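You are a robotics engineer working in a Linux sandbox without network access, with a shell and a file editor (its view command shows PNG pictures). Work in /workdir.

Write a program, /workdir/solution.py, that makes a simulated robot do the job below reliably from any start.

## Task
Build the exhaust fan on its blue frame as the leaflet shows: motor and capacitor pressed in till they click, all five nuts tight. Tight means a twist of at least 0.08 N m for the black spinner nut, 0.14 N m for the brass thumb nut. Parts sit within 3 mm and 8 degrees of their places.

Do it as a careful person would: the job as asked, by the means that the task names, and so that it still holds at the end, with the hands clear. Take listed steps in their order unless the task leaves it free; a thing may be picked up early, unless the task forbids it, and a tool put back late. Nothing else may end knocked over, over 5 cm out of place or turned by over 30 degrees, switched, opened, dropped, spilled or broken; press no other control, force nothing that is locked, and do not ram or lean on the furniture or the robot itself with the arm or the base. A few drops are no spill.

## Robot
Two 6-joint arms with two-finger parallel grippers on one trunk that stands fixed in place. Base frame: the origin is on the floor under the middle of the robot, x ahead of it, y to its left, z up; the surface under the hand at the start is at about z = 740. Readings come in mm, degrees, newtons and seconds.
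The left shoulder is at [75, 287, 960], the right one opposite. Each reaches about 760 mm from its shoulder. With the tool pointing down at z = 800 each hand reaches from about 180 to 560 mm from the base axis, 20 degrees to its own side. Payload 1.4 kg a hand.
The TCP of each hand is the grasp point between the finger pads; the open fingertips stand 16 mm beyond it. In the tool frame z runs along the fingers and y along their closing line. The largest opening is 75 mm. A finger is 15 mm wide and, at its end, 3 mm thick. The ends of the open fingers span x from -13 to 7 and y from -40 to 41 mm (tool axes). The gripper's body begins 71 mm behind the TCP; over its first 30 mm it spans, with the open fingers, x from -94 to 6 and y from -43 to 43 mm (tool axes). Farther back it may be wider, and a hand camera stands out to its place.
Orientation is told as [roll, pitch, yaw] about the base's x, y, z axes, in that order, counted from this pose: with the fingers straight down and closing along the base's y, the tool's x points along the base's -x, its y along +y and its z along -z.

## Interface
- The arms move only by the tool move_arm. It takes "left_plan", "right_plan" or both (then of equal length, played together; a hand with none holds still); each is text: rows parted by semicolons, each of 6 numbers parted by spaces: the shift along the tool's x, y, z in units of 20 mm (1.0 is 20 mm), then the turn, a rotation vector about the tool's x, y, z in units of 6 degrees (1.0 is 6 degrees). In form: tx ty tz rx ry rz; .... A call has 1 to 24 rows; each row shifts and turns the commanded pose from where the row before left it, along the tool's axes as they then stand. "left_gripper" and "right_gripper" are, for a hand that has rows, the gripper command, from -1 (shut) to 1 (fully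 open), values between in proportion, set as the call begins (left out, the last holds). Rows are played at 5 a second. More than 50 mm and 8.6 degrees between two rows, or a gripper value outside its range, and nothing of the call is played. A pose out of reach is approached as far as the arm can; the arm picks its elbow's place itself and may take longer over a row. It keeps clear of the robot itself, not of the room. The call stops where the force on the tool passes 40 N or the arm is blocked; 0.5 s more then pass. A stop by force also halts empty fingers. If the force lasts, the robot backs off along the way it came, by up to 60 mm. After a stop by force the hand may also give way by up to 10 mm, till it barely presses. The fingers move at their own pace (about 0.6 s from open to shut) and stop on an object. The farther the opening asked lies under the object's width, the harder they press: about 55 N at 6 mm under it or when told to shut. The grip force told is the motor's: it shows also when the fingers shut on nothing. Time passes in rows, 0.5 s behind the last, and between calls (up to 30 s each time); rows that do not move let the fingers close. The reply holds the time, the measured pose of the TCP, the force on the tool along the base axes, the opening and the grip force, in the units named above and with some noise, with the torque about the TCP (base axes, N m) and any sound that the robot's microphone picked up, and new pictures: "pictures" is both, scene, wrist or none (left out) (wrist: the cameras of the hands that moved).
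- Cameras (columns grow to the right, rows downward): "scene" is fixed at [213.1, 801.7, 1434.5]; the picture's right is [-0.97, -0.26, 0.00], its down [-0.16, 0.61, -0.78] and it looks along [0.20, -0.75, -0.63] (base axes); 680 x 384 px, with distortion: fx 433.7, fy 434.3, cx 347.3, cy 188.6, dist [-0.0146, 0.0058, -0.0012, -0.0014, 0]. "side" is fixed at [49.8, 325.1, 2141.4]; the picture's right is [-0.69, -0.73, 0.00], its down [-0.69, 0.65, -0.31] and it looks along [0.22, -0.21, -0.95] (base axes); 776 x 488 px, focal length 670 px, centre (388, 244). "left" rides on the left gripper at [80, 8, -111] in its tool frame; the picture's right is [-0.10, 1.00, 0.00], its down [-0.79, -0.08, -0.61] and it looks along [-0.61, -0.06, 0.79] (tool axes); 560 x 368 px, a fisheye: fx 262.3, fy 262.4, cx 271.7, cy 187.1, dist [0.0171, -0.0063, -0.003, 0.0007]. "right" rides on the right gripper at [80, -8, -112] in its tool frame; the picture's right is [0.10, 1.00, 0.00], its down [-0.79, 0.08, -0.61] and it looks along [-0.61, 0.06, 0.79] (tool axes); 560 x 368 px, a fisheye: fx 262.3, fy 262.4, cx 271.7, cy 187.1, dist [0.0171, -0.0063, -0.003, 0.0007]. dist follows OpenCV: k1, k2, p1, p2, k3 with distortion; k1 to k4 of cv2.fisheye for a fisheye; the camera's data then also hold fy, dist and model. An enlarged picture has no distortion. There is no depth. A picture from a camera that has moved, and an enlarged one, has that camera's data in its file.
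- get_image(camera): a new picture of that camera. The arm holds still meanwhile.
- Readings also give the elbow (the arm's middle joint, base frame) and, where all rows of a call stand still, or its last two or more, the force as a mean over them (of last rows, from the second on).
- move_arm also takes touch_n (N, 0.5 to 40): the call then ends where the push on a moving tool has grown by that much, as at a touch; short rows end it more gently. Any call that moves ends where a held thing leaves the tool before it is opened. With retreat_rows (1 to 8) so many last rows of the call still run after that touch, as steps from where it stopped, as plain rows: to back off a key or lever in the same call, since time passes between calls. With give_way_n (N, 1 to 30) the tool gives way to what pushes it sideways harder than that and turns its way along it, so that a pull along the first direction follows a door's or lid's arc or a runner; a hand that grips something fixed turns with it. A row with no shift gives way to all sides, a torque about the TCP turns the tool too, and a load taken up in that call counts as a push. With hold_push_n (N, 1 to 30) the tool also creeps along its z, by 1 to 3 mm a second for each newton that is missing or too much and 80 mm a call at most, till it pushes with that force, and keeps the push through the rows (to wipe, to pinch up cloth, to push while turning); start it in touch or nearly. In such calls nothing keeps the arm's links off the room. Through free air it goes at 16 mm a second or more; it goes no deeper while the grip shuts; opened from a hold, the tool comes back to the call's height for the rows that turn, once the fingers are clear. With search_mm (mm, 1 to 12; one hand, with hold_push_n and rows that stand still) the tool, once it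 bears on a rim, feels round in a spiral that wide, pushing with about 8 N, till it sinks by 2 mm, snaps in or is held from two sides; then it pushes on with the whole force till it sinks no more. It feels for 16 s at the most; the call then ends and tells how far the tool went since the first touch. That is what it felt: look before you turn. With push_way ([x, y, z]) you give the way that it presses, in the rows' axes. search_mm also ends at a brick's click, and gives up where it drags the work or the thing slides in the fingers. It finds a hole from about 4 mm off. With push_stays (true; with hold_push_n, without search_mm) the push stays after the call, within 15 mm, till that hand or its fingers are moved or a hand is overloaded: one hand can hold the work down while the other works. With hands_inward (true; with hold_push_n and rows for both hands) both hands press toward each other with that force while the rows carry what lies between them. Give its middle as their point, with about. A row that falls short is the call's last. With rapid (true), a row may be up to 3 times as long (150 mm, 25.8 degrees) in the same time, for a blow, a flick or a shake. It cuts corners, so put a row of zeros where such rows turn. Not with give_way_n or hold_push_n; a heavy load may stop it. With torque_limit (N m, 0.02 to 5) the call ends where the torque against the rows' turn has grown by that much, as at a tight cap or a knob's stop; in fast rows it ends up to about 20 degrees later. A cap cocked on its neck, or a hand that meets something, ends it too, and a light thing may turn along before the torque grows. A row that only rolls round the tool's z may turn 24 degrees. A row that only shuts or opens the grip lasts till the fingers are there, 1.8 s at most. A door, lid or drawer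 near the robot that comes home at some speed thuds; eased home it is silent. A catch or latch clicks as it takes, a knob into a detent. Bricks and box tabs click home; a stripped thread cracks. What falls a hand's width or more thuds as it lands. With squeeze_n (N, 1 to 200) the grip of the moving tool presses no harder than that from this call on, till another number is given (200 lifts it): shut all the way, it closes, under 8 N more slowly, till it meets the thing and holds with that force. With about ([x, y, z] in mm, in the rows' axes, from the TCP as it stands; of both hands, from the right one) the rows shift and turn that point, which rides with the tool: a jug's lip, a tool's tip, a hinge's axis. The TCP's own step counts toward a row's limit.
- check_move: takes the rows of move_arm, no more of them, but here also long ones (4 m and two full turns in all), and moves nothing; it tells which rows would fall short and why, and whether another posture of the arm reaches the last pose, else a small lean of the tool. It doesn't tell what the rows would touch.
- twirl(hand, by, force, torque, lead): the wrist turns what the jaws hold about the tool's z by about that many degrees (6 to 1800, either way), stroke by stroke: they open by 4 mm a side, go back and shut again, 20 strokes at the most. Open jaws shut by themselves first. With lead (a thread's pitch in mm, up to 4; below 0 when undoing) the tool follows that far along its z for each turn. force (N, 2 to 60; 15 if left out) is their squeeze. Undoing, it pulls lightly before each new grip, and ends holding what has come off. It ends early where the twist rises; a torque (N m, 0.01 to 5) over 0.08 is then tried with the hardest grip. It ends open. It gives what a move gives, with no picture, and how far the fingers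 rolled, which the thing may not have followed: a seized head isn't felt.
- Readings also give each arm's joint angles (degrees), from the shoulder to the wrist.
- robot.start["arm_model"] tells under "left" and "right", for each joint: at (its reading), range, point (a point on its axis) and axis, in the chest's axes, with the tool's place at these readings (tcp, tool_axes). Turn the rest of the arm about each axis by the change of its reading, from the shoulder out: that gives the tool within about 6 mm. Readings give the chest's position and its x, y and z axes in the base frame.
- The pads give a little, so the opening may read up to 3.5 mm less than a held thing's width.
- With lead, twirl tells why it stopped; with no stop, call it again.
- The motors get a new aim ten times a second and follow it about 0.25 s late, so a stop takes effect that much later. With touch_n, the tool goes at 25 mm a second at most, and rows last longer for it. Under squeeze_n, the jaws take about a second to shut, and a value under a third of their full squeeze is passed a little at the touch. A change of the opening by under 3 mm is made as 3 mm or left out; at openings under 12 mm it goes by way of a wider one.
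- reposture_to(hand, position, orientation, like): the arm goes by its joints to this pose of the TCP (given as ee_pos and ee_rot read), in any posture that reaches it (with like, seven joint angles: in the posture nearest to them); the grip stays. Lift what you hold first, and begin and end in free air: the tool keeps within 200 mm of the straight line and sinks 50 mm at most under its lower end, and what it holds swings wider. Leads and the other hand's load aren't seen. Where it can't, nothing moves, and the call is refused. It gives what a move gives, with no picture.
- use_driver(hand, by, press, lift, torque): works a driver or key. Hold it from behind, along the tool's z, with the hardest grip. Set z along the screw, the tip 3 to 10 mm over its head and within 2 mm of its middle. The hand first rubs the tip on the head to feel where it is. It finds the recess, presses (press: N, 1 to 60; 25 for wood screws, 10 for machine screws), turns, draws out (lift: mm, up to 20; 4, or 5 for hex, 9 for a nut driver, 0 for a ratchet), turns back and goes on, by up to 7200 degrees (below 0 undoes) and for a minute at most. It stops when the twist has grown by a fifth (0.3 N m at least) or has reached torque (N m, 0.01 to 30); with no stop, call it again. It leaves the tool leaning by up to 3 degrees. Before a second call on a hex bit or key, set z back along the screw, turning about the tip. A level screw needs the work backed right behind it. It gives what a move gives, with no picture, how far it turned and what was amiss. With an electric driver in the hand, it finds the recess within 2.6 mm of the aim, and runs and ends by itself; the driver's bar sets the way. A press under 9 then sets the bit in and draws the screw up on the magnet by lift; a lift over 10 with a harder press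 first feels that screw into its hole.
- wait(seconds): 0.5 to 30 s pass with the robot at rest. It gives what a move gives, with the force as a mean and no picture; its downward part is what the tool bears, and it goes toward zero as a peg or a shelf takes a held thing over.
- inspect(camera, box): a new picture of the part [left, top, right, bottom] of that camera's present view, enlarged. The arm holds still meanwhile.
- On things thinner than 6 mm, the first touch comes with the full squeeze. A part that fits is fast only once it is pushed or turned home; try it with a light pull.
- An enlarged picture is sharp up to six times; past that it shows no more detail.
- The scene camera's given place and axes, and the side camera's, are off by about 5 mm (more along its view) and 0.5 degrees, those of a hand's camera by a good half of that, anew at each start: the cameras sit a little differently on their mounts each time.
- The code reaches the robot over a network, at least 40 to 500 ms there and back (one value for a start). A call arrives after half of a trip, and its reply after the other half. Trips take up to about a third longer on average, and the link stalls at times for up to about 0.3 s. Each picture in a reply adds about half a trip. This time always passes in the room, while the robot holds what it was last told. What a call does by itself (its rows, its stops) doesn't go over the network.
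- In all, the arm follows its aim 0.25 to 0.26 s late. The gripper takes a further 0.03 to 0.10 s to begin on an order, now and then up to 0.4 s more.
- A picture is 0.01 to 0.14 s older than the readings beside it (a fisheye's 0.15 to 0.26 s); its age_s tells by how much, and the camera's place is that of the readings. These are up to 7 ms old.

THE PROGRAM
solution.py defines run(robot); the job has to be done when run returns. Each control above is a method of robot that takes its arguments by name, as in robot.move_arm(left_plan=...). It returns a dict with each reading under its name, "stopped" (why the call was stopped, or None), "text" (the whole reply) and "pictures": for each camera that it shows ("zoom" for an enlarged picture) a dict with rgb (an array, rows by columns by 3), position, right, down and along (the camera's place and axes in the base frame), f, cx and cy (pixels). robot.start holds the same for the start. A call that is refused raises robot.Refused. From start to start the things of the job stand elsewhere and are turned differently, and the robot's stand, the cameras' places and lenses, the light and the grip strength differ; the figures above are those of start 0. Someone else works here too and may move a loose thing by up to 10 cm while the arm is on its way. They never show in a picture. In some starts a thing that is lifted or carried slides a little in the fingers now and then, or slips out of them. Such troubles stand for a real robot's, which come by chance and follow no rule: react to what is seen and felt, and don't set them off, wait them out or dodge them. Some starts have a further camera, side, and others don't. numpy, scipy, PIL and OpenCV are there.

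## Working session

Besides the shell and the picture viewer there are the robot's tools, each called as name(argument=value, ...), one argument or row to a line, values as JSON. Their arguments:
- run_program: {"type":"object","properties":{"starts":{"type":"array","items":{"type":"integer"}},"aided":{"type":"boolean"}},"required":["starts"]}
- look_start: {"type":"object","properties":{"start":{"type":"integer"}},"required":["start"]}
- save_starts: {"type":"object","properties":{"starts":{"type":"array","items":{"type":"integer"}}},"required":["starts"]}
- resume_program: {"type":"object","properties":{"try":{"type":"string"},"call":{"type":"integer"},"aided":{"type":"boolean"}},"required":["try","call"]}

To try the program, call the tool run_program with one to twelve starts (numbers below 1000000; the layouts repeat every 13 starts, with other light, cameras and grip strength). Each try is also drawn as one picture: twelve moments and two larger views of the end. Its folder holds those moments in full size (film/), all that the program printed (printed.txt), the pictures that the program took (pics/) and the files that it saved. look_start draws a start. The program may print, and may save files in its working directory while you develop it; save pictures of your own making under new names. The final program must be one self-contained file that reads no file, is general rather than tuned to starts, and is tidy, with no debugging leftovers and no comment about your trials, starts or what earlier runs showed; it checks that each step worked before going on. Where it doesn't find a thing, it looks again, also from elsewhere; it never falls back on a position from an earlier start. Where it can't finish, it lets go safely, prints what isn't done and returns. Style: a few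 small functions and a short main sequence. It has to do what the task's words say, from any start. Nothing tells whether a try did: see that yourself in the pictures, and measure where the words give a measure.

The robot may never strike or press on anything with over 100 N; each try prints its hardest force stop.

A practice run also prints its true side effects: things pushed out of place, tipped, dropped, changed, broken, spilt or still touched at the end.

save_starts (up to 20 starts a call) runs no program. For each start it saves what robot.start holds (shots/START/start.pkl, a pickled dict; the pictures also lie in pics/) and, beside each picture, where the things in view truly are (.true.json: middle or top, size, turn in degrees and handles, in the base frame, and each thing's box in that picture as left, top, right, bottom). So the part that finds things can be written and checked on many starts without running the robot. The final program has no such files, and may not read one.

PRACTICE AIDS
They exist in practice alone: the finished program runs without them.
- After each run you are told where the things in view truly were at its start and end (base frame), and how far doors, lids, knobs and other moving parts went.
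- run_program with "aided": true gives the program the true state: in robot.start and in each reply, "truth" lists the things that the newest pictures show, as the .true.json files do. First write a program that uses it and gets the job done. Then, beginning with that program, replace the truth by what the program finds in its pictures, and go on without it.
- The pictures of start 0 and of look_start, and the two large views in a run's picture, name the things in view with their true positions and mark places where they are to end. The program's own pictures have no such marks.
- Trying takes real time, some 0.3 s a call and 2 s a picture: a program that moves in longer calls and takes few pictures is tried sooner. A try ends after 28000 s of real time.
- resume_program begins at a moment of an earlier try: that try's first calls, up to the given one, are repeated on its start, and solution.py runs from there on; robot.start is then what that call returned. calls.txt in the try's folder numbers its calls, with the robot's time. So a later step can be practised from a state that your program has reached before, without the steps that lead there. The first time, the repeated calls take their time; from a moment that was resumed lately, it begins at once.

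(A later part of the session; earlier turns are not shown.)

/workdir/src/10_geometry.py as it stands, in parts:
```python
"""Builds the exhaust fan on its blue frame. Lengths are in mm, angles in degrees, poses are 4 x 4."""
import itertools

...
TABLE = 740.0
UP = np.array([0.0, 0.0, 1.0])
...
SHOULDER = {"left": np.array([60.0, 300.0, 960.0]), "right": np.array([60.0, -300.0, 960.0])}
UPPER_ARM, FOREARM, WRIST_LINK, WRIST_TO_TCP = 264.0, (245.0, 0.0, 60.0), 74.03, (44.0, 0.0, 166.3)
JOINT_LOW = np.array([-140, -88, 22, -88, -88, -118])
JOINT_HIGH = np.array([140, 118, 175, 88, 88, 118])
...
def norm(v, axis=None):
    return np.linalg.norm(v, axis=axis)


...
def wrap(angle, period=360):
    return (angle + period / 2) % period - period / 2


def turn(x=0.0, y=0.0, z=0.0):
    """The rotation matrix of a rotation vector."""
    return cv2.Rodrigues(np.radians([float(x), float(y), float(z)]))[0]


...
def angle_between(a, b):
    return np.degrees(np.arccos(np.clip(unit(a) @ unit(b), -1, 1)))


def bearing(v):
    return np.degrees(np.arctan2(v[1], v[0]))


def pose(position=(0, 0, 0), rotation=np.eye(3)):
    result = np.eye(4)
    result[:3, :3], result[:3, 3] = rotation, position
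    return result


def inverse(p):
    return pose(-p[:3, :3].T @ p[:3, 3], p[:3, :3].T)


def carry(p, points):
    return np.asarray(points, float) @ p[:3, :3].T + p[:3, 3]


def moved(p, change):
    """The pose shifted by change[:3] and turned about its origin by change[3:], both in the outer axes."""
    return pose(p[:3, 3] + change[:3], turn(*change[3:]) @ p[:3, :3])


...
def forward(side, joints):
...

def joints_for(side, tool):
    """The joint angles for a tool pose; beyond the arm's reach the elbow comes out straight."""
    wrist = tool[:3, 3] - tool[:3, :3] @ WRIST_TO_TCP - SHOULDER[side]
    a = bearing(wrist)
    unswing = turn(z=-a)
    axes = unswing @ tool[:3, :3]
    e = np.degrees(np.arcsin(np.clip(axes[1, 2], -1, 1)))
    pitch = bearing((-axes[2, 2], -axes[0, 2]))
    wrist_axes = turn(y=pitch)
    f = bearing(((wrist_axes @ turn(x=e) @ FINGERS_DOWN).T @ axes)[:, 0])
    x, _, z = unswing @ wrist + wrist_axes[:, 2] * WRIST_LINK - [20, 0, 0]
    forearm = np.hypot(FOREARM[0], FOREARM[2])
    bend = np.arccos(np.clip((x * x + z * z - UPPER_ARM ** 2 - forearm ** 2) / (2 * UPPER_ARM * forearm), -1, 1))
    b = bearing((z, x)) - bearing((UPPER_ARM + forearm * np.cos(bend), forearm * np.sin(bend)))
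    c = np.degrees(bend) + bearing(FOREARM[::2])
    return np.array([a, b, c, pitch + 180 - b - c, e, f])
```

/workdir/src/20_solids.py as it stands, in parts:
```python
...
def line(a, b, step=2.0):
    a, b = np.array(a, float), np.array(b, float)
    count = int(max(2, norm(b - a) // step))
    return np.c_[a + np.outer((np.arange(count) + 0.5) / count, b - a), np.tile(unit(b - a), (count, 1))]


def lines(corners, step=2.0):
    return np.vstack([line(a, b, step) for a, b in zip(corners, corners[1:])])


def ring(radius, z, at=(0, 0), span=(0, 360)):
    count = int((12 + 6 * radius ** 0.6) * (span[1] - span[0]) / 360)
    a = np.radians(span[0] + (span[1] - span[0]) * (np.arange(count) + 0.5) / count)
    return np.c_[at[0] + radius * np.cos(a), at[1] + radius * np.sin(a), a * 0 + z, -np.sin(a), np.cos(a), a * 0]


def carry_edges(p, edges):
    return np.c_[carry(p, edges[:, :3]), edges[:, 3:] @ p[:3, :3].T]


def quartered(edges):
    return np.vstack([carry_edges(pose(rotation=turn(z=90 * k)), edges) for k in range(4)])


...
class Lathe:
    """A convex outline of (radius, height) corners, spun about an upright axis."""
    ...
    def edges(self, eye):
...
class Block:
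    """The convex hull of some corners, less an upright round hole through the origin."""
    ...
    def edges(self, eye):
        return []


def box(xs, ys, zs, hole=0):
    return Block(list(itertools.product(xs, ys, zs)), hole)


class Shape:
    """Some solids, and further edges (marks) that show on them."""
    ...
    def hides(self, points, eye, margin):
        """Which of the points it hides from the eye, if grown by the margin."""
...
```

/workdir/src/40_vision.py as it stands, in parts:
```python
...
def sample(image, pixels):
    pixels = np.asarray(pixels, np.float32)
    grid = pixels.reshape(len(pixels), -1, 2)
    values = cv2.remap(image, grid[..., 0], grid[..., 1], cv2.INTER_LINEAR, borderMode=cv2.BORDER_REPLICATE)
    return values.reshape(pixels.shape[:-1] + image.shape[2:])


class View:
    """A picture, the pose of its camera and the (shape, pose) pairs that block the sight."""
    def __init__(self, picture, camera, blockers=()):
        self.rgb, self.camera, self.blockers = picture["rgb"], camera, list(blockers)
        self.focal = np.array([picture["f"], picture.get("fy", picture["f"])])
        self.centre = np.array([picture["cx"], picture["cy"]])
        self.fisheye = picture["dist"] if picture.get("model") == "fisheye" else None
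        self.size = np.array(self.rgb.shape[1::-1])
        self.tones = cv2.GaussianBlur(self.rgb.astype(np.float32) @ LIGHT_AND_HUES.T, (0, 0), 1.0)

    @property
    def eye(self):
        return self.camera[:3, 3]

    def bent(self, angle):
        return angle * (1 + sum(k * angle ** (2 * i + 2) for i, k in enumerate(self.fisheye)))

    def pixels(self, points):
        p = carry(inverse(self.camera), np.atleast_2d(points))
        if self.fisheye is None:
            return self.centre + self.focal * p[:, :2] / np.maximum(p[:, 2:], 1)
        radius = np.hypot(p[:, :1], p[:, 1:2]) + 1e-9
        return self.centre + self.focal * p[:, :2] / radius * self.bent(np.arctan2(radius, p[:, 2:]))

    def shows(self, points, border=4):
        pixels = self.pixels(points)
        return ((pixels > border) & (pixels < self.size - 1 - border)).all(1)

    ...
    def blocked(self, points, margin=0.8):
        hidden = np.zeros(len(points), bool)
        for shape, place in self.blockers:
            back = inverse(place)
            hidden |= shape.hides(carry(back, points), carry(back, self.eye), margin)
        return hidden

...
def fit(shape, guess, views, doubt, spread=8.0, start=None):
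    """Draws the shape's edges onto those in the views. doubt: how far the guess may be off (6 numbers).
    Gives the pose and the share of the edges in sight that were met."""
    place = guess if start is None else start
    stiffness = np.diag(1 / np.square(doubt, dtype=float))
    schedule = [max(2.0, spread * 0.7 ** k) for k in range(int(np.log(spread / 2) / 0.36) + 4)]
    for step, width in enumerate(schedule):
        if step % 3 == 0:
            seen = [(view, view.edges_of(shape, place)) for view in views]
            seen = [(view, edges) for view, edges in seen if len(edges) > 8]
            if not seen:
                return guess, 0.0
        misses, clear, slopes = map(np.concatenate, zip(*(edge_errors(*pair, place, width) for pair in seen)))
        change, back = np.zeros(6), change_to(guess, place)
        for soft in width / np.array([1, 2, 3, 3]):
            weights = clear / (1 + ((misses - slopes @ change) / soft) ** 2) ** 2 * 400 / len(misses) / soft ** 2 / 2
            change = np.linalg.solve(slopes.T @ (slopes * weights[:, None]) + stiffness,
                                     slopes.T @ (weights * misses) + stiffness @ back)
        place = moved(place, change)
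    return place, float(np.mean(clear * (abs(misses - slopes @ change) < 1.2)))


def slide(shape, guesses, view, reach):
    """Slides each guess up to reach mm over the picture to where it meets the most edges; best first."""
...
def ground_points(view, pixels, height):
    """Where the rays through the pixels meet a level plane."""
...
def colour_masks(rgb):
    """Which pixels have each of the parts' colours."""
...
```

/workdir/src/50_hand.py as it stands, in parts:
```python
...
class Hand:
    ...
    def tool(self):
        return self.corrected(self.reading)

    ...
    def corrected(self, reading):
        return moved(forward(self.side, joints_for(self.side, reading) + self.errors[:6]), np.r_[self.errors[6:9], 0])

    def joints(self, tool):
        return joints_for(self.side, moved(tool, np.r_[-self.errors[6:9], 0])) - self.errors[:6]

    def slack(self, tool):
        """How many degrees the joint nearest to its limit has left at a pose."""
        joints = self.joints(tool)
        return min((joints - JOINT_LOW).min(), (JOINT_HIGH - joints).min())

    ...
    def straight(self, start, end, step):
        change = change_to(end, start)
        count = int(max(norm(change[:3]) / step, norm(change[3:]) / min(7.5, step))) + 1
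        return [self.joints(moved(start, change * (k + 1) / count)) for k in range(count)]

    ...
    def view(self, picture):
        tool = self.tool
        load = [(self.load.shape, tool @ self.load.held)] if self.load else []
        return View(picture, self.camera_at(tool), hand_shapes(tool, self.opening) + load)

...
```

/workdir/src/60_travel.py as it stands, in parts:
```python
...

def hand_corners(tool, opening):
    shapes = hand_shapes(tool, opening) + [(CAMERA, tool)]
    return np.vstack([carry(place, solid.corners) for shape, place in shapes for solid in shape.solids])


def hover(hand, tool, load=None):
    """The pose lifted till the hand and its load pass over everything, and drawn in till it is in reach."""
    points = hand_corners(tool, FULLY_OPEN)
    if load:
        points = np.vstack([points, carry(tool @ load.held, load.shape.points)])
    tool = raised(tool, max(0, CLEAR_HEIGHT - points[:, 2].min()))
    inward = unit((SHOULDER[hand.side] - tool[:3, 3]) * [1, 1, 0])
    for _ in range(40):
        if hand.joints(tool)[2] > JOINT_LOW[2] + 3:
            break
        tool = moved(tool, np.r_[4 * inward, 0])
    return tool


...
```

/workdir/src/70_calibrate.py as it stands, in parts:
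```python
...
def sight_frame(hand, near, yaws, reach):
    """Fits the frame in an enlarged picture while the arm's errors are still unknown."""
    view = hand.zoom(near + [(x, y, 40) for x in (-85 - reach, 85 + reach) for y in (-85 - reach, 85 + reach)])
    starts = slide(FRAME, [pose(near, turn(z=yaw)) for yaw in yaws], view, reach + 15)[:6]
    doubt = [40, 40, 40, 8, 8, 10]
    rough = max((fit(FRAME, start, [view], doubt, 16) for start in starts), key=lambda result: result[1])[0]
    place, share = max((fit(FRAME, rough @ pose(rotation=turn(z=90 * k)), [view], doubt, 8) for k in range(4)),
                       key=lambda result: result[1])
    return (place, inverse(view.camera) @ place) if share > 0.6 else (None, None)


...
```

View /workdir/v/m.png

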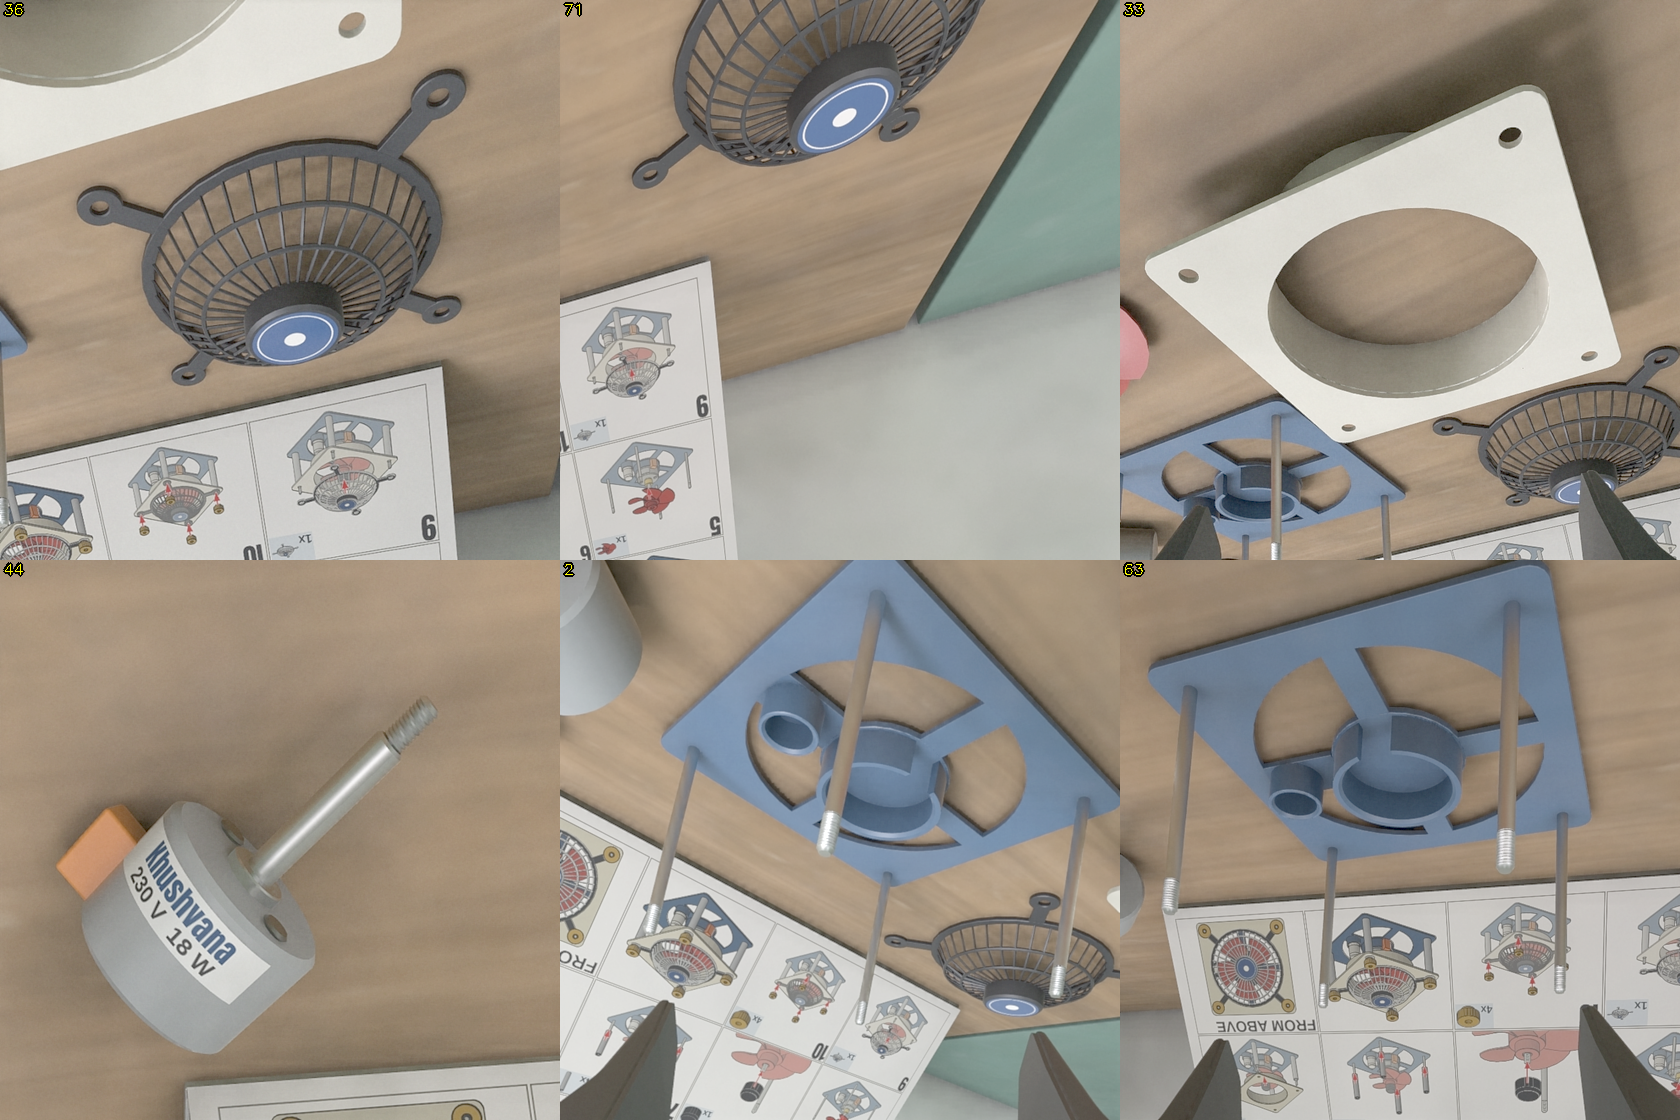

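```bash
cd /workdir
python3 - <<'E'
p='src/10_geometry.py'; s=open(p).read()
i=s.index('def joints_for')
s=s[:i]+'''def joints_for(side, tool):
    """The joint angles for a tool pose, or for a stack of them; beyond the arm's reach the elbow comes out straight."""
    x, y, z = (tool[..., :3, 3] - tool[..., :3, :3] @ WRIST_TO_TCP - SHOULDER[side]).T
    a = np.arctan2(y, x)
    ahead, left, up = (tool[..., row, :3].T for row in range(3))
    ahead, left = np.cos(a) * ahead + np.sin(a) * left, np.cos(a) * left - np.sin(a) * ahead
    e, pitch = np.arcsin(np.clip(left[2], -1, 1)), np.arctan2(-ahead[2], -up[2])
    f = np.arctan2((ahead[0] * np.sin(pitch) + up[0] * np.cos(pitch)) * np.sin(e) + left[0] * np.cos(e),
                   up[0] * np.sin(pitch) - ahead[0] * np.cos(pitch))
    out, z = np.hypot(x, y) + WRIST_LINK * np.sin(pitch) - 20, z + WRIST_LINK * np.cos(pitch)
    forearm = norm(FOREARM)
    bend = np.arccos(np.clip((out ** 2 + z ** 2 - UPPER_ARM ** 2 - forearm ** 2) / (2 * UPPER_ARM * forearm), -1, 1))
    b = np.arctan2(out, z) - np.arctan2(forearm * np.sin(bend), UPPER_ARM + forearm * np.cos(bend))
    c = bend + np.arctan2(FOREARM[2], FOREARM[0])
    return np.degrees([a, b, c, pitch + np.pi - b - c, e, f]).T
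'''
s=s.replace('''def carry(p, points):''','''def spun(angle):
    return pose(rotation=turn(z=angle))


def carry(p, points):''')
open(p,'w').write(s)
p='src/20_solids.py'; s=open(p).read()
s=s.replace("carry_edges(pose(rotation=turn(z=90 * k)), edges)","carry_edges(spun(90 * k), edges)")
s=s.replace('''def box(xs''','''def bulk(corners):
    """A round solid that takes up room but shows no edges."""
    return Lathe(corners, rings=[], limbs=[])


def box(xs''')
open(p,'w').write(s)
p='src/40_vision.py'; s=open(p).read()
s=s.replace("* 400 / len(misses) / soft ** 2 / 2","* 16 / len(misses) / soft ** 2")
open(p,'w').write(s)
p='src/70_calibrate.py'; s=open(p).read()
s=s.replace("rough @ pose(rotation=turn(z=90 * k))","rough @ spun(90 * k)")
open(p,'w').write(s)
p='src/50_hand.py'; s=open(p).read()
s=s.replace('''        return joints_for(self.side, moved(tool, np.r_[-self.errors[6:9], 0])) - self.errors[:6]
''','''        return joints_for(self.side, pose(-self.errors[6:9]) @ tool) - self.errors[:6]
''').replace('''        return moved(forward(self.side, joints_for(self.side, reading) + self.errors[:6]), np.r_[self.errors[6:9], 0])
''','''        return pose(self.errors[6:9]) @ forward(self.side, joints_for(self.side, reading) + self.errors[:6])
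''').replace('''        return min((joints - JOINT_LOW).min(), (JOINT_HIGH - joints).min())''','''        return np.minimum(joints - JOINT_LOW, JOINT_HIGH - joints).min(-1)''')
open(p,'w').write(s)
E
cat > /tmp/t.py <<'E'
import sys; sys.path.insert(0,'/workdir/dev')
from lib import *
Q=np.random.uniform([-60,-20,30,-60,-60,-110],[60,60,140,60,60,110],(500,6)); T=np.array([forward('left',q) for q in Q])
J=joints_for('left',T); print(np.percentile(abs(wrap(J-Q)).max(1),[50,90]),joints_for('left',T[0]),Q[0])
V=pickle.load(open('runs/010_start4/views.pkl','rb'))+pickle.load(open('runs/010_start5/views.pkl','rb'))
# measure the key: back-project the orange patch in views of the lying motor
ims=[]
for i in(43,44,45):
    d=V[i]; v=View(d['pic'],d['camera']); c=np.array(d['t']['centre'])-[5.4,0,0]
    S=Shape(Lathe([(0,0),(23.1,0),(25,1.9),(25,34.1),(23.1,36),(0,36)]),Lathe([(0,37),(3.92,37),(3.92,80.7),(0,80.7)]),Lathe([(0,80),(2.7,80),(2.7,92),(0,92)]))
    g=slide(S,[pose(c,turn(z=a)@turn(y=90))@pose(-S.middle) for a in range(0,360,12)],v,14)[:3]
    P,q=max((fit(S,s,[v],[20,20,2,5,5,5],8) for s in g),key=lambda r:r[1]); m=colour_masks(v.rgb)['orange']; ims.append((v,P,m))
def miss(x):
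    o=[]
    for v,P,m in ims:
        y=P[:3,2]; R=np.array([np.cross(y,UP)/norm(np.cross(y,UP)),np.cross(y,np.cross(y,UP))/norm(np.cross(y,UP)),y]).T
        pts=np.array([(a,b,z) for a in(-x[1],x[1]) for b in(-24,-x[2]) for z in(x[3],x[4])]); u=v.pixels(carry(pose(P[:3,3],R)@spun(x[0]),pts))
        k=cv2.fillConvexPoly(np.zeros(m.shape,np.uint8),cv2.convexHull((u*16).astype(np.int32)),255,cv2.LINE_AA,4)/255.
        ys,xs=np.nonzero(k>0); g=np.c_[xs,ys]; 
        body=cv2.fillConvexPoly(np.zeros(m.shape,np.uint8),cv2.convexHull(v.pixels(carry(P,S.solids[0].points)).astype(np.int32)),1)>0
        o.append((cv2.GaussianBlur((k-m)*~body,(0,0),2)**2).sum())
    return sum(o)
from scipy.optimize import minimize
best=min(((miss([a,6,35,3,25]),a) for a in range(0,360,10))); r=minimize(miss,[best[1],6,35,3,25],method='Nelder-Mead',options=dict(initial_simplex=np.array([best[1],6,35,3,25])+np.vstack([np.zeros(5),np.diag([5,1,1,2,2])]),maxfev=400)); print(r.x,r.fun,best)
E
python3 /tmp/t.py
```

```text
[0. 0.] [-51.28  22.7  114.81  52.98  50.52 -67.79] [-51.28  22.7  114.81  52.98  50.52 -67.79]
[243.79   6.01  35.47   4.04  21.81] 1322.7184815140765 (np.float64(2879.049993403342), 240)
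```

```bash
cd /workdir; cat > src/30_parts.py <<'E'


# ---------------------------------------------------------------- the hand and the fan's parts

FINGER_TIP = [(x, y, z) for x, z, thick in ((6.9, 16.3, 2.8), (-5.6, 16.3, 2.8), (-14, 5.7, 4.5), (6.9, -12.5, 7.6),
                                            (-31, -12.5, 7.6)) for y in (0, thick)]
FINGER_ROOT = [(x, y, z) for x, z, thick in ((6.9, -12.5, 7.6), (-31, -12.5, 7.6), (6.9, -66, 29), (-94, -62, 29))
               for y in (0.5, thick)]
FINGER_EDGES = np.vstack([
    lines([(-5.6, 0.17, 15), (-14, -0.14, 3.25), (-32, 1.04, -14.2)]), line((6, 0.9, 16.3), (6, 2.1, 16.3), 0.15),
    lines([(6.9, 3.25, 12.3), (6.9, 5.2, 1), (6.9, 7.59, -12.5), (6.9, 10.72, -20.2), (6.9, 18.1, -38)])])
FINGERS = {side: Shape(*(Block(np.array(piece) * [1, side, 1]) for piece in (FINGER_TIP, FINGER_ROOT)))
           for side in (1, -1)}
PALM = Shape(box((-94, 9), (-50, 50), (-101, -62)), box((-82, -6), (-38, 38), (-270, -101)))
CAMERA = Shape(box((66, 112), (-26, 26), (-146, -100)), box((-10, 70), (-16, 16), (-140, -112)))


def hand_shapes(tool, opening):
    return [(PALM, tool)] + [(finger, tool @ pose((0, side * opening / 2, 0))) for side, finger in FINGERS.items()]


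def hand_corners(tool, opening):
    shapes = hand_shapes(tool, opening) + [(CAMERA, tool)]
    return np.vstack([carry(place, solid.corners) for shape, place in shapes for solid in shape.solids])


def finger_outline(opening):
    """The fingers' outline as the hand's camera sees it."""
    edges = FINGER_EDGES + [0, opening / 2, 0, 0, 0, 0]
    return Shape(box((-1, 1), (-1, 1), (0, 2)), marks=[edges, edges * [1, -1, 1, 1, -1, 1]])


@dataclass(eq=False)
class Kind:
    """A kind of part. Its origin is in the middle of its foot, and its z axis points up when it is in place."""
    name: str
    shape: Shape
    colour: str
    paint: np.ndarray  # points that have this colour
    patch: tuple  # the least and the greatest size of its colour's patch in a picture
    width: float = 0  # between the fingers
    pinches: tuple = ()  # the height of the grip, and how far the fingertips reach past it; the best first
    count: int = 1
    symmetry: int = 0  # the turn after which it looks the same; 0 if it is round
    tilts: tuple = (0,)  # the angles of its axis from upright at which it can rest
    reversible: bool = False
    room: float = 5.5  # beside each finger on the way in
    pinch_aside: float = 0


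@dataclass(eq=False)
class Part:
    kind: Kind
    place: np.ndarray
    held: np.ndarray = None  # its pose in the tool's axes while a hand has it
    seat: np.ndarray = None  # its pose in the frame's axes once it is built in

    @property
    def shape(self):
        return self.kind.shape

    @property
    def points(self):
        return carry(self.place, self.shape.points)

    @property
    def middle(self):
        return carry(self.place, self.shape.middle)

    @property
    def tilt(self):
        return angle_between(self.place[:3, 2], UP)


def dots(*rings):
    return np.vstack([ring(radius, z)[:, :3] for radius, z in rings])


STUDS = [(x, y) for x in (-66.0, 66.0) for y in (-66.0, 66.0)]
STUD_TOP, SHAFT_TOP, SMALL_CUP = 100.1, 97.0, (52.9, 0.0)
SQUARE = quartered(line([80, -70, 0], [80, 70, 0], 5))


def frame_shape():
    spokes = [carry_edges(spun(90 * k), line([34, side * half, 5], [55, side * half, 5], 4))
              for k, half in enumerate((12.5, 7.05, 7.05, 7.05)) for side in (1, -1)]
    cups = [Lathe([(inner, 0), (outer, 0), (outer, top), (inner, top)], at, [(outer, top), (inner, top)], [], span)
            for inner, outer, top, at, span in ((25.4, 29.6, 20.45, (0, 0), (-70, 250)),
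                                                (10.35, 12.87, 18.5, SMALL_CUP, (0, 360)))]
    studs = [Lathe([(0, 5), (2.9, 5), (2.9, STUD_TOP - 0.6), (2.4, STUD_TOP), (0, STUD_TOP)], stud,
                   [(2.4, STUD_TOP)], [(6, 20), (88, 99)]) for stud in STUDS]
    return Shape(box((-80, 80), (-80, 80), (0, 5), hole=65.8), box((-66, 66), (-7.05, 7.05), (0, 5)),
                 box((-7.05, 7.05), (-66, 66), (0, 5)), box((0, 66), (-12.5, 12.5), (0, 5)), *cups, *studs,
                 marks=[SQUARE + [0, 0, 5, 0, 0, 0], quartered(ring(65.8, 5, span=(18, 72)))] + spokes)


def motor_shape():
    key = [(-6, -25), (-6, -35.3), (6, -35.3), (6, -25)]
    return Shape(Lathe([(0, 0), (23.1, 0), (25, 1.9), (25, 34.1), (23.1, 36), (0, 36)]),
                 bulk([(0, 36), (7.7, 36), (7.7, 39), (0, 39)]),
                 Lathe([(0, 39), (3.92, 39), (3.92, 80.7), (0, 80.7)], rings=[(3.92, 80.7)]),
                 Lathe([(0, 80), (2.75, 80), (2.75, 91.4), (2.3, 92), (0, 92)], rings=[(2.3, 92)], limbs=[(83, 91)]),
                 box((-6, 6), (-35.3, -24), (4, 22)),
                 marks=[lines([(x, y, z) for x, y in key], 1) for z in (4, 22)]
                 + [line((x, y, 4), (x, y, 22), 1.5) for x, y in key[1:3]])


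def guard_shape():
    arm = [carry_edges(spun(45), line([70, y, 2], [83, y, 2], 3)) for y in (-5.4, 5.4)]
    lug = np.vstack([ring(3.5, 2.2, (66, 66)), ring(9.7, 2.2, (66, 66), (-80, 170))] + arm)
    lugs = [Block(carry(spun(45 + 90 * k), box((60, 102), (-5, 5), (0, 1.9)).corners)) for k in range(4)]
    return Shape(Lathe([(0, 25), (20.65, 25), (20.65, 37), (19.5, 39), (0, 39)], rings=[(19.05, 39), (4.65, 39)]),
                 bulk([(0, 0), (66, 0), (52, 15), (21, 25), (0, 25)]), *lugs, marks=[ring(67.2, 2.2), quartered(lug)])


def duct_shape():
    return Shape(box((-80, 80), (-80, 80), (30, 33), hole=61),
                 Lathe([(61, 0), (63.5, 0), (63.5, 33), (61, 33)], rings=[(61, 0), (61, 33)], limbs=[]),
                 marks=[SQUARE + [0, 0, 33, 0, 0, 0], quartered(ring(3.8, 33, (66, 66)))])


FRAME = Kind("frame", frame_shape(), "blue", dots((73, 5)), (60, 200), 59.2, ((16, 8), (17, 6), (18, 5)),
             symmetry=360, room=4)
ROTOR = Kind("rotor", Shape(Lathe([(4.44, 0), (17.9, 0), (17.9, 18), (4.44, 18)], rings=[(17.9, 18)], limbs=[]),
                            Lathe([(4.44, 18), (11.85, 18), (11.85, 30), (4.44, 30)]),
                            bulk([(17, 0), (55, 0), (55, 17.5), (17, 17.5)])),
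             "red", dots((8, 30), (15, 18)), (35, 120), 23.7, ((25.5, 5), (27, 4), (28, 3.5)), tilts=(0, 180))
GUARD = Kind("guard", guard_shape(), "blue", dots((8, 39), (13, 39)), (14, 45), 41.3, ((33, 6), (35, 5), (36, 4)),
             symmetry=90)
DUCT = Kind("duct", duct_shape(), "white", dots((70, 33)), (55, 190), 19, ((31.5, 5),),
            symmetry=90, room=4.5, pinch_aside=70.5)
MOTOR = Kind("motor", motor_shape(), "grey", dots((25, 6), (25, 14), (18, 36)), (24, 75), 7.9, ((52, 9), (60, 9)),
             symmetry=360, tilts=(0, 90), room=8)
SPACER = Kind("spacer", Shape(Lathe([(3.43, 1.2), (4.63, 0), (6.98, 0), (6.98, 75.7), (6.76, 76), (4.63, 76), (3.43, 74.8)],
                                    rings=[(6.98, 0), (4.63, 0), (3.43, 1.2), (6.85, 76), (4.63, 76), (3.43, 74.8)])),
              "grey", dots((5.7, 76), (5.7, 0)), (5, 22), 14, ((64, 10), (66, 4)), count=4, tilts=(0, 90), reversible=True)
CAPACITOR = Kind("capacitor", Shape(Lathe([(0, 0), (8.45, 0), (9.93, 1.3), (9.93, 38.6), (8.5, 40), (0, 40)], limbs=[(2, 17)]),
                                    Lathe([(0, 17.85), (10.2, 17.85), (10.2, 33.85), (0, 33.85)])),
                 "grey", dots((10, 6), (10, 13), (5, 40), (5, 0)), (12, 42), 20.3, ((30, 7), (30, 4)), tilts=(0, 90, 180))
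SPINNER = Kind("spinner nut", Shape(Lathe([(0, 2), (12.9, 2), (12.9, 14.1), (10.85, 18), (0, 18)]),
                                    bulk([(0, 0), (8, 0), (8, 2), (0, 2)])),
               "black", dots((13, 8), (13, 12), (9, 2)), (12, 42), 25.8, ((9.5, 6.5), (11, 4.5)), tilts=(0, 90, 180))
NUT = Kind("thumb nut", Shape(Lathe([(3.42, 6), (11.35, 6), (11.35, 15), (3.42, 15)], rings=[(11.35, 6), (11.3, 15), (3.42, 15)]),
                              Lathe([(3.42, 0), (5.9, 0), (5.9, 6), (3.42, 6)], rings=[(5.9, 0), (3.42, 0)])),
           "yellow", dots((7.5, 15), (8.5, 6), (11.4, 10.5)), (8, 36), 22.5, ((10.5, 7.5), (10.5, 5), (11.5, 4)),
           count=4, tilts=(0, 50, 90, 180))
COLLAR = Kind("collar", Shape(Lathe([(4.38, 0.6), (5, 0), (8.88, 0), (8.88, 12), (5, 12), (4.38, 11.4)],
                                    rings=[(8.88, 0.4), (4.38, 0.6), (8.88, 11.8), (4.38, 11.4)])),
              "yellow", dots((7, 12), (7, 0), (8.9, 6)), (8, 30), 17.7, ((7.5, 5), (9, 4), (10, 3.5)),
              tilts=(0, 90), reversible=True)
BOARD = Kind("board", Shape(box((-75, 75), (-100, 100), (0, 8)),
                            marks=[lines([(-75, -100, 8), (75, -100, 8), (75, 100, 8), (-75, 100, 8), (-75, -100, 8)], 5)]),
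             "wood", dots((40, 8)), (0, 0))
LOOSE_KINDS = [ROTOR, GUARD, DUCT, MOTOR, SPACER, CAPACITOR, SPINNER, NUT, COLLAR]
E
sed -i 's/^import itertools$/import itertools\nfrom dataclasses import dataclass/' src/10_geometry.py
python3 - <<'E'
p='src/60_travel.py'; s=open(p).read()
i=s.index('def hand_corners'); j=s.index('def hover')
s=s[:i]+s[j:]; open(p,'w').write(s)
p='src/70_calibrate.py'; s=open(p).read()
s=s.replace('(FRAME,','(FRAME.shape,'); open(p,'w').write(s)
E
cat > src/45_recognise.py <<'E'


# ---------------------------------------------------------------- recognising parts

KEY_POINTS = np.array([(x, y, z) for x in (-6.2, 0, 6.2) for y in (-27, -31, -35.5) for z in (6, 13, 22.2)])


def in_sight(view, shape, place, points):
    """Those of a shape's own points that the view shows, in the outer axes."""
    points = points[~shape.hides(points, carry(inverse(place), view.eye), -0.15)]
    points = carry(place, points)
    points = points[view.shows(points)]
    return points[~view.blocked(points)]


def has_colour(view, colour, points):
    columns, rows = view.pixels(points).round().astype(int).T
    return view.colours[colour][rows, columns] if len(points) else np.zeros(0, bool)


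def colour_share(view, kind, place):
    return np.mean(np.r_[has_colour(view, kind.colour, in_sight(view, kind.shape, place, kind.paint)), 0.5])


def key_turned_right(view, place):
    """The motor spun about its shaft so that its key lies on the orange in the view."""
    def score(spin):
        return (has_colour(view, "orange", in_sight(view, MOTOR.shape, place @ spun(spin), KEY_POINTS)) - 0.4).sum()
    return place @ spun(max(range(0, 360, 5), key=score))


def label_evidence(view, place):
    """Above zero if the capacitor's label, with its print and its two rims, is at the end where the pose has it."""
    heights = np.arange(3, 37.01, 0.25)
    toward = bearing(carry(inverse(place), view.eye))
    angles = np.radians(toward + np.arange(-60, 61, 4))
    points = carry(place, [(10.1 * np.cos(a), 10.1 * np.sin(a), z) for z in heights for a in angles])
    light = sample(view.tones, view.pixels(points).reshape(len(heights), -1, 2))[..., 0]
    light[(view.blocked(points, 1.5) | ~view.shows(points)).reshape(light.shape)] = np.nan
    light = np.ma.masked_invalid(light)
    printed = (light < 0.55 * np.ma.median(light)).filled(False).sum(1)
    bend = abs(np.ma.median((2 * light[3:-3] - light[:-6] - light[6:]) / np.ma.median(light), 1)).filled(0)

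    def marks(z):
        rims = sum(bend[abs(z[3:-3] - rim) < 0.8].max() for rim in (17.85, 33.85))
        return min(printed[z > 23].sum() / 40, 3) + 30 * rims
    return marks(heights) - marks(40 - heights)


def turned_over(kind, place):
    return place @ pose(2 * kind.shape.middle[2] * UP, turn(x=180))


def resting_poses(kind, view, pixel):
    """The ways in which a part could rest on the table so that its colour shows at the pixel."""
    for tilt in kind.tilts:
        level = tilt in (0, 180)
        for yaw in range(0, 360, 12) if not level else range(0, 90, 6) if kind.symmetry == 90 else [0]:
            place = pose(rotation=turn(z=yaw) @ turn(y=tilt))
            heights = carry(place, kind.shape.points)[:, 2]
            anchor = carry(place, 76 * UP if kind is SPACER and level else kind.paint.mean(0))
            floor = TABLE + (8 if kind is SPACER and level else 0)
            place[:3, 3] = ground_points(view, pixel, floor + anchor[2] - heights.min())[0] - anchor
            yield place


def examine(kind, view, guesses, reach, doubt):
    """The pose near one of the guesses that fits the view best, and a mark from 0 to 1."""
    best = None, 0.0
    for tilt in {round(angle_between(guess[:3, 2], UP)) for guess in guesses}:
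        alike = [guess for guess in guesses if round(angle_between(guess[:3, 2], UP)) == tilt]
        tipping = 0.7 if tilt < 3 or tilt > 177 else 8
        sizes = [10, 10, doubt, tipping, tipping, 8]
        for start in slide(kind.shape, alike, view, reach)[:4]:
            place, share = fit(kind.shape, start, [view], sizes)
            if kind is MOTOR:
                place, share = fit(kind.shape, key_turned_right(view, place), [view], sizes, 5)
            if kind is CAPACITOR and share > 0.3 and label_evidence(view, place) < 0:
                place, share = fit(kind.shape, turned_over(kind, place), [view], sizes, 4)
            mark = share * min(1, colour_share(view, kind, place) / 0.7)
            if mark > best[1]:
                best = place, mark
    return best
E
python3 - <<'E'
p='src/40_vision.py'; s=open(p).read()
s=s.replace('''    @property
    def eye(self):''','''    @cached_property
    def colours(self):
        return colour_masks(self.rgb)

    @property
    def eye(self):''')
open(p,'w').write(s)
p='src/10_geometry.py'; s=open(p).read()
s=s.replace("from dataclasses import dataclass\n","from dataclasses import dataclass\nfrom functools import cached_property\n"); open(p,'w').write(s)
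E
cat > dev/t4.py <<'E'
import sys; sys.path.insert(0,'/workdir/dev')
from lib import *
V=pickle.load(open('runs/010_start4/views.pkl','rb'))+pickle.load(open('runs/010_start5/views.pkl','rb'))
K={'rotor':ROTOR,'guard':GUARD,'duct':DUCT,'motor':MOTOR,'spacer':SPACER,'capacitor':CAPACITOR,'spinner':SPINNER,'thumb':NUT,'collar':COLLAR}
rival={NUT:COLLAR,COLLAR:NUT,CAPACITOR:SPACER,SPACER:CAPACITOR,MOTOR:CAPACITOR}
out={}
for i,d in enumerate(V):
    k=[K[w] for w in K if w in d['t']['name']]
    if not k: continue
    k=k[0]; v=View(d['pic'],d['camera'],hand_shapes(d['tool'],d['opening'])); c=np.array(d['t']['centre'])-[5.4,0,0]+([0,-0,0] if i>36 else [0,7,0])
    if k is SPACER: c[2]=824
    t=time.time(); px=v.pixels(c)[0]; P,q=examine(k,v,list(resting_poses(k,v,px)),30 if k in(MOTOR,DUCT,GUARD,ROTOR) else 14,4); dt=time.time()-t
    s='%d:%.2f'%(i,q)
    if P is not None:
        s+='/t%d(%d)/z%.0f'%(angle_between(P[:3,2],UP),d['t']['tilt'],carry(P,k.shape.points)[:,2].min()-740)
        if k is CAPACITOR: s+='/L%.1f/y%d'%(label_evidence(v,P),bearing(P[:,2]))
    if k in rival: s+='/r%.2f'%examine(rival[k],v,list(resting_poses(rival[k],v,px)),14,4)[1]
    out.setdefault(k.name,[]).append(s); out[k.name+' time']=[str(round(dt,1))]
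for k in out: print(k,' '.join(out[k]))
E
python3 dev/t4.py
```

```text
collar 3:0.94/t0(0)/z2/r0.26 4:0.91/t0(0)/z-1/r0.41 37:0.94/t0(0)/z-0/r0.29 38:0.95/t0(0)/z-1/r0.38 39:0.99/t0(0)/z-3/r0.44
collar time 0.3
rotor 5:0.92/t0(0)/z0 6:0.83/t0(0)/z0 7:0.79/t0(0)/z-1 64:0.92/t0(0)/z-0 65:0.89/t0(0)/z-0 66:0.75/t0(0)/z-1
rotor time 0.1
spacer 8:0.56/t0(0)/z7/r0.07 9:0.69/t0(0)/z8/r0.13 10:0.78/t0(0)/z6/r0.20 40:0.56/t0(0)/z7/r0.11 41:0.63/t0(0)/z8/r0.10 42:0.75/t0(0)/z6/r0.19 72:0.63/t0(0)/z10/r0.11 73:0.66/t0(0)/z10/r0.13 74:0.49/t0(0)/z9/r0.21
spacer time 0.3
motor 11:0.66/t90(90)/z-10/r0.17 12:0.61/t90(90)/z-7/r0.16 13:0.19/t88(90)/z0/r0.17 43:0.24/t89(90)/z-11/r0.19 44:0.20/t88(90)/z-12/r0.13 45:0.53/t90(90)/z-3/r0.17
motor time 1.2
capacitor 14:0.73/t90(90)/z-1/L9.1/y123/r0.16 15:0.76/t90(90)/z1/L9.9/y123/r0.08 16:0.75/t90(90)/z-0/L2.2/y123/r0.20 46:0.69/t89(90)/z2/L6.8/y172/r0.07 47:0.69/t89(90)/z-1/L8.7/y172/r0.08 48:0.47/t89(90)/z-2/L0.4/y172/r0.34
capacitor time 0.5
spinner nut 17:0.80/t0(0)/z-0 18:0.88/t0(0)/z1 19:0.76/t0(0)/z-1 49:0.77/t179(0)/z-2 50:0.87/t179(0)/z-2 51:0.19/t89(0)/z0
spinner nut time 0.4
thumb nut 20:0.73/t0(0)/z-0/r0.21 21:0.81/t0(0)/z-0/r0.29 22:0.57/t0(0)/z-1/r0.26 23:0.84/t0(0)/z-0/r0.21 24:0.86/t0(0)/z0/r0.25 25:0.91/t0(0)/z-3/r0.29 26:0.39/t88(90)/z0/r0.43 27:0.86/t88(90)/z1/r0.34 28:0.64/t51(52)/z0/r0.55 29:0.19/t92(52)/z-1/r0.03 30:0.11/t90(52)/z-1/r0.12 52:0.81/t0(0)/z-0/r0.28 53:0.98/t0(0)/z-1/r0.25 54:0.98/t0(0)/z-1/r0.36 55:0.77/t0(0)/z-0/r0.32 56:0.99/t0(0)/z-0/r0.29 57:0.97/t0(0)/z-1/r0.28 58:0.56/t0(0)/z-1/r0.28 59:0.71/t0(0)/z3/r0.29 60:0.90/t0(0)/z4/r0.26 75:0.54/t0(0)/z3/r0.28 76:0.42/t0(0)/z2/r0.30 77:0.53/t0(0)/z3/r0.34
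thumb nut time 0.6
duct 31:0.98/t0(0)/z-2 32:0.98/t0(0)/z2 33:0.98/t0(0)/z5 67:0.99/t0(0)/z-1 68:1.00/t0(0)/z-1
duct time 0.2
guard 34:0.88/t0(0)/z-1 35:0.84/t0(0)/z0 36:0.50/t0(0)/z2 69:0.87/t0(0)/z-1 70:0.66/t0(0)/z2 71:0.42/t0(0)/z1
guard time 0.3
```

```bash
cd /workdir && ls . src dev exp runs && wc -l src/*.py dev/*.py
```

```text
.:
__pycache__
dev
exp
pics
runs
shots
solution.py
src
start0
v

dev:
base0.py
build.sh
calfit.py
dims.py
fingerfit.py
hooks.py
layouts.py
lib.py
mont.py
t1.py
t2.py
t3.py
t4.py
trk0.py

exp:
e1.py
e2.py

runs:
002_start0
003_start0
004_start0
005_start0
006_start0
006_start1
006_start10
007_start0
008_start0
009_start0
010_start4
010_start5

src:
10_geometry.py
20_solids.py
30_parts.py
40_vision.py
45_recognise.py
50_hand.py
60_travel.py
70_calibrate.py
  114 src/10_geometry.py
  120 src/20_solids.py
  154 src/30_parts.py
  180 src/40_vision.py
   83 src/45_recognise.py
  130 src/50_hand.py
   56 src/60_travel.py
   89 src/70_calibrate.py
   98 dev/base0.py
   31 dev/calfit.py
   44 dev/dims.py
   47 dev/fingerfit.py
   42 dev/hooks.py
   33 dev/layouts.py
   21 dev/lib.py
   12 dev/mont.py
   14 dev/t1.py
   12 dev/t2.py
    8 dev/t3.py
   19 dev/t4.py
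  110 dev/trk0.py
 1417 total
```

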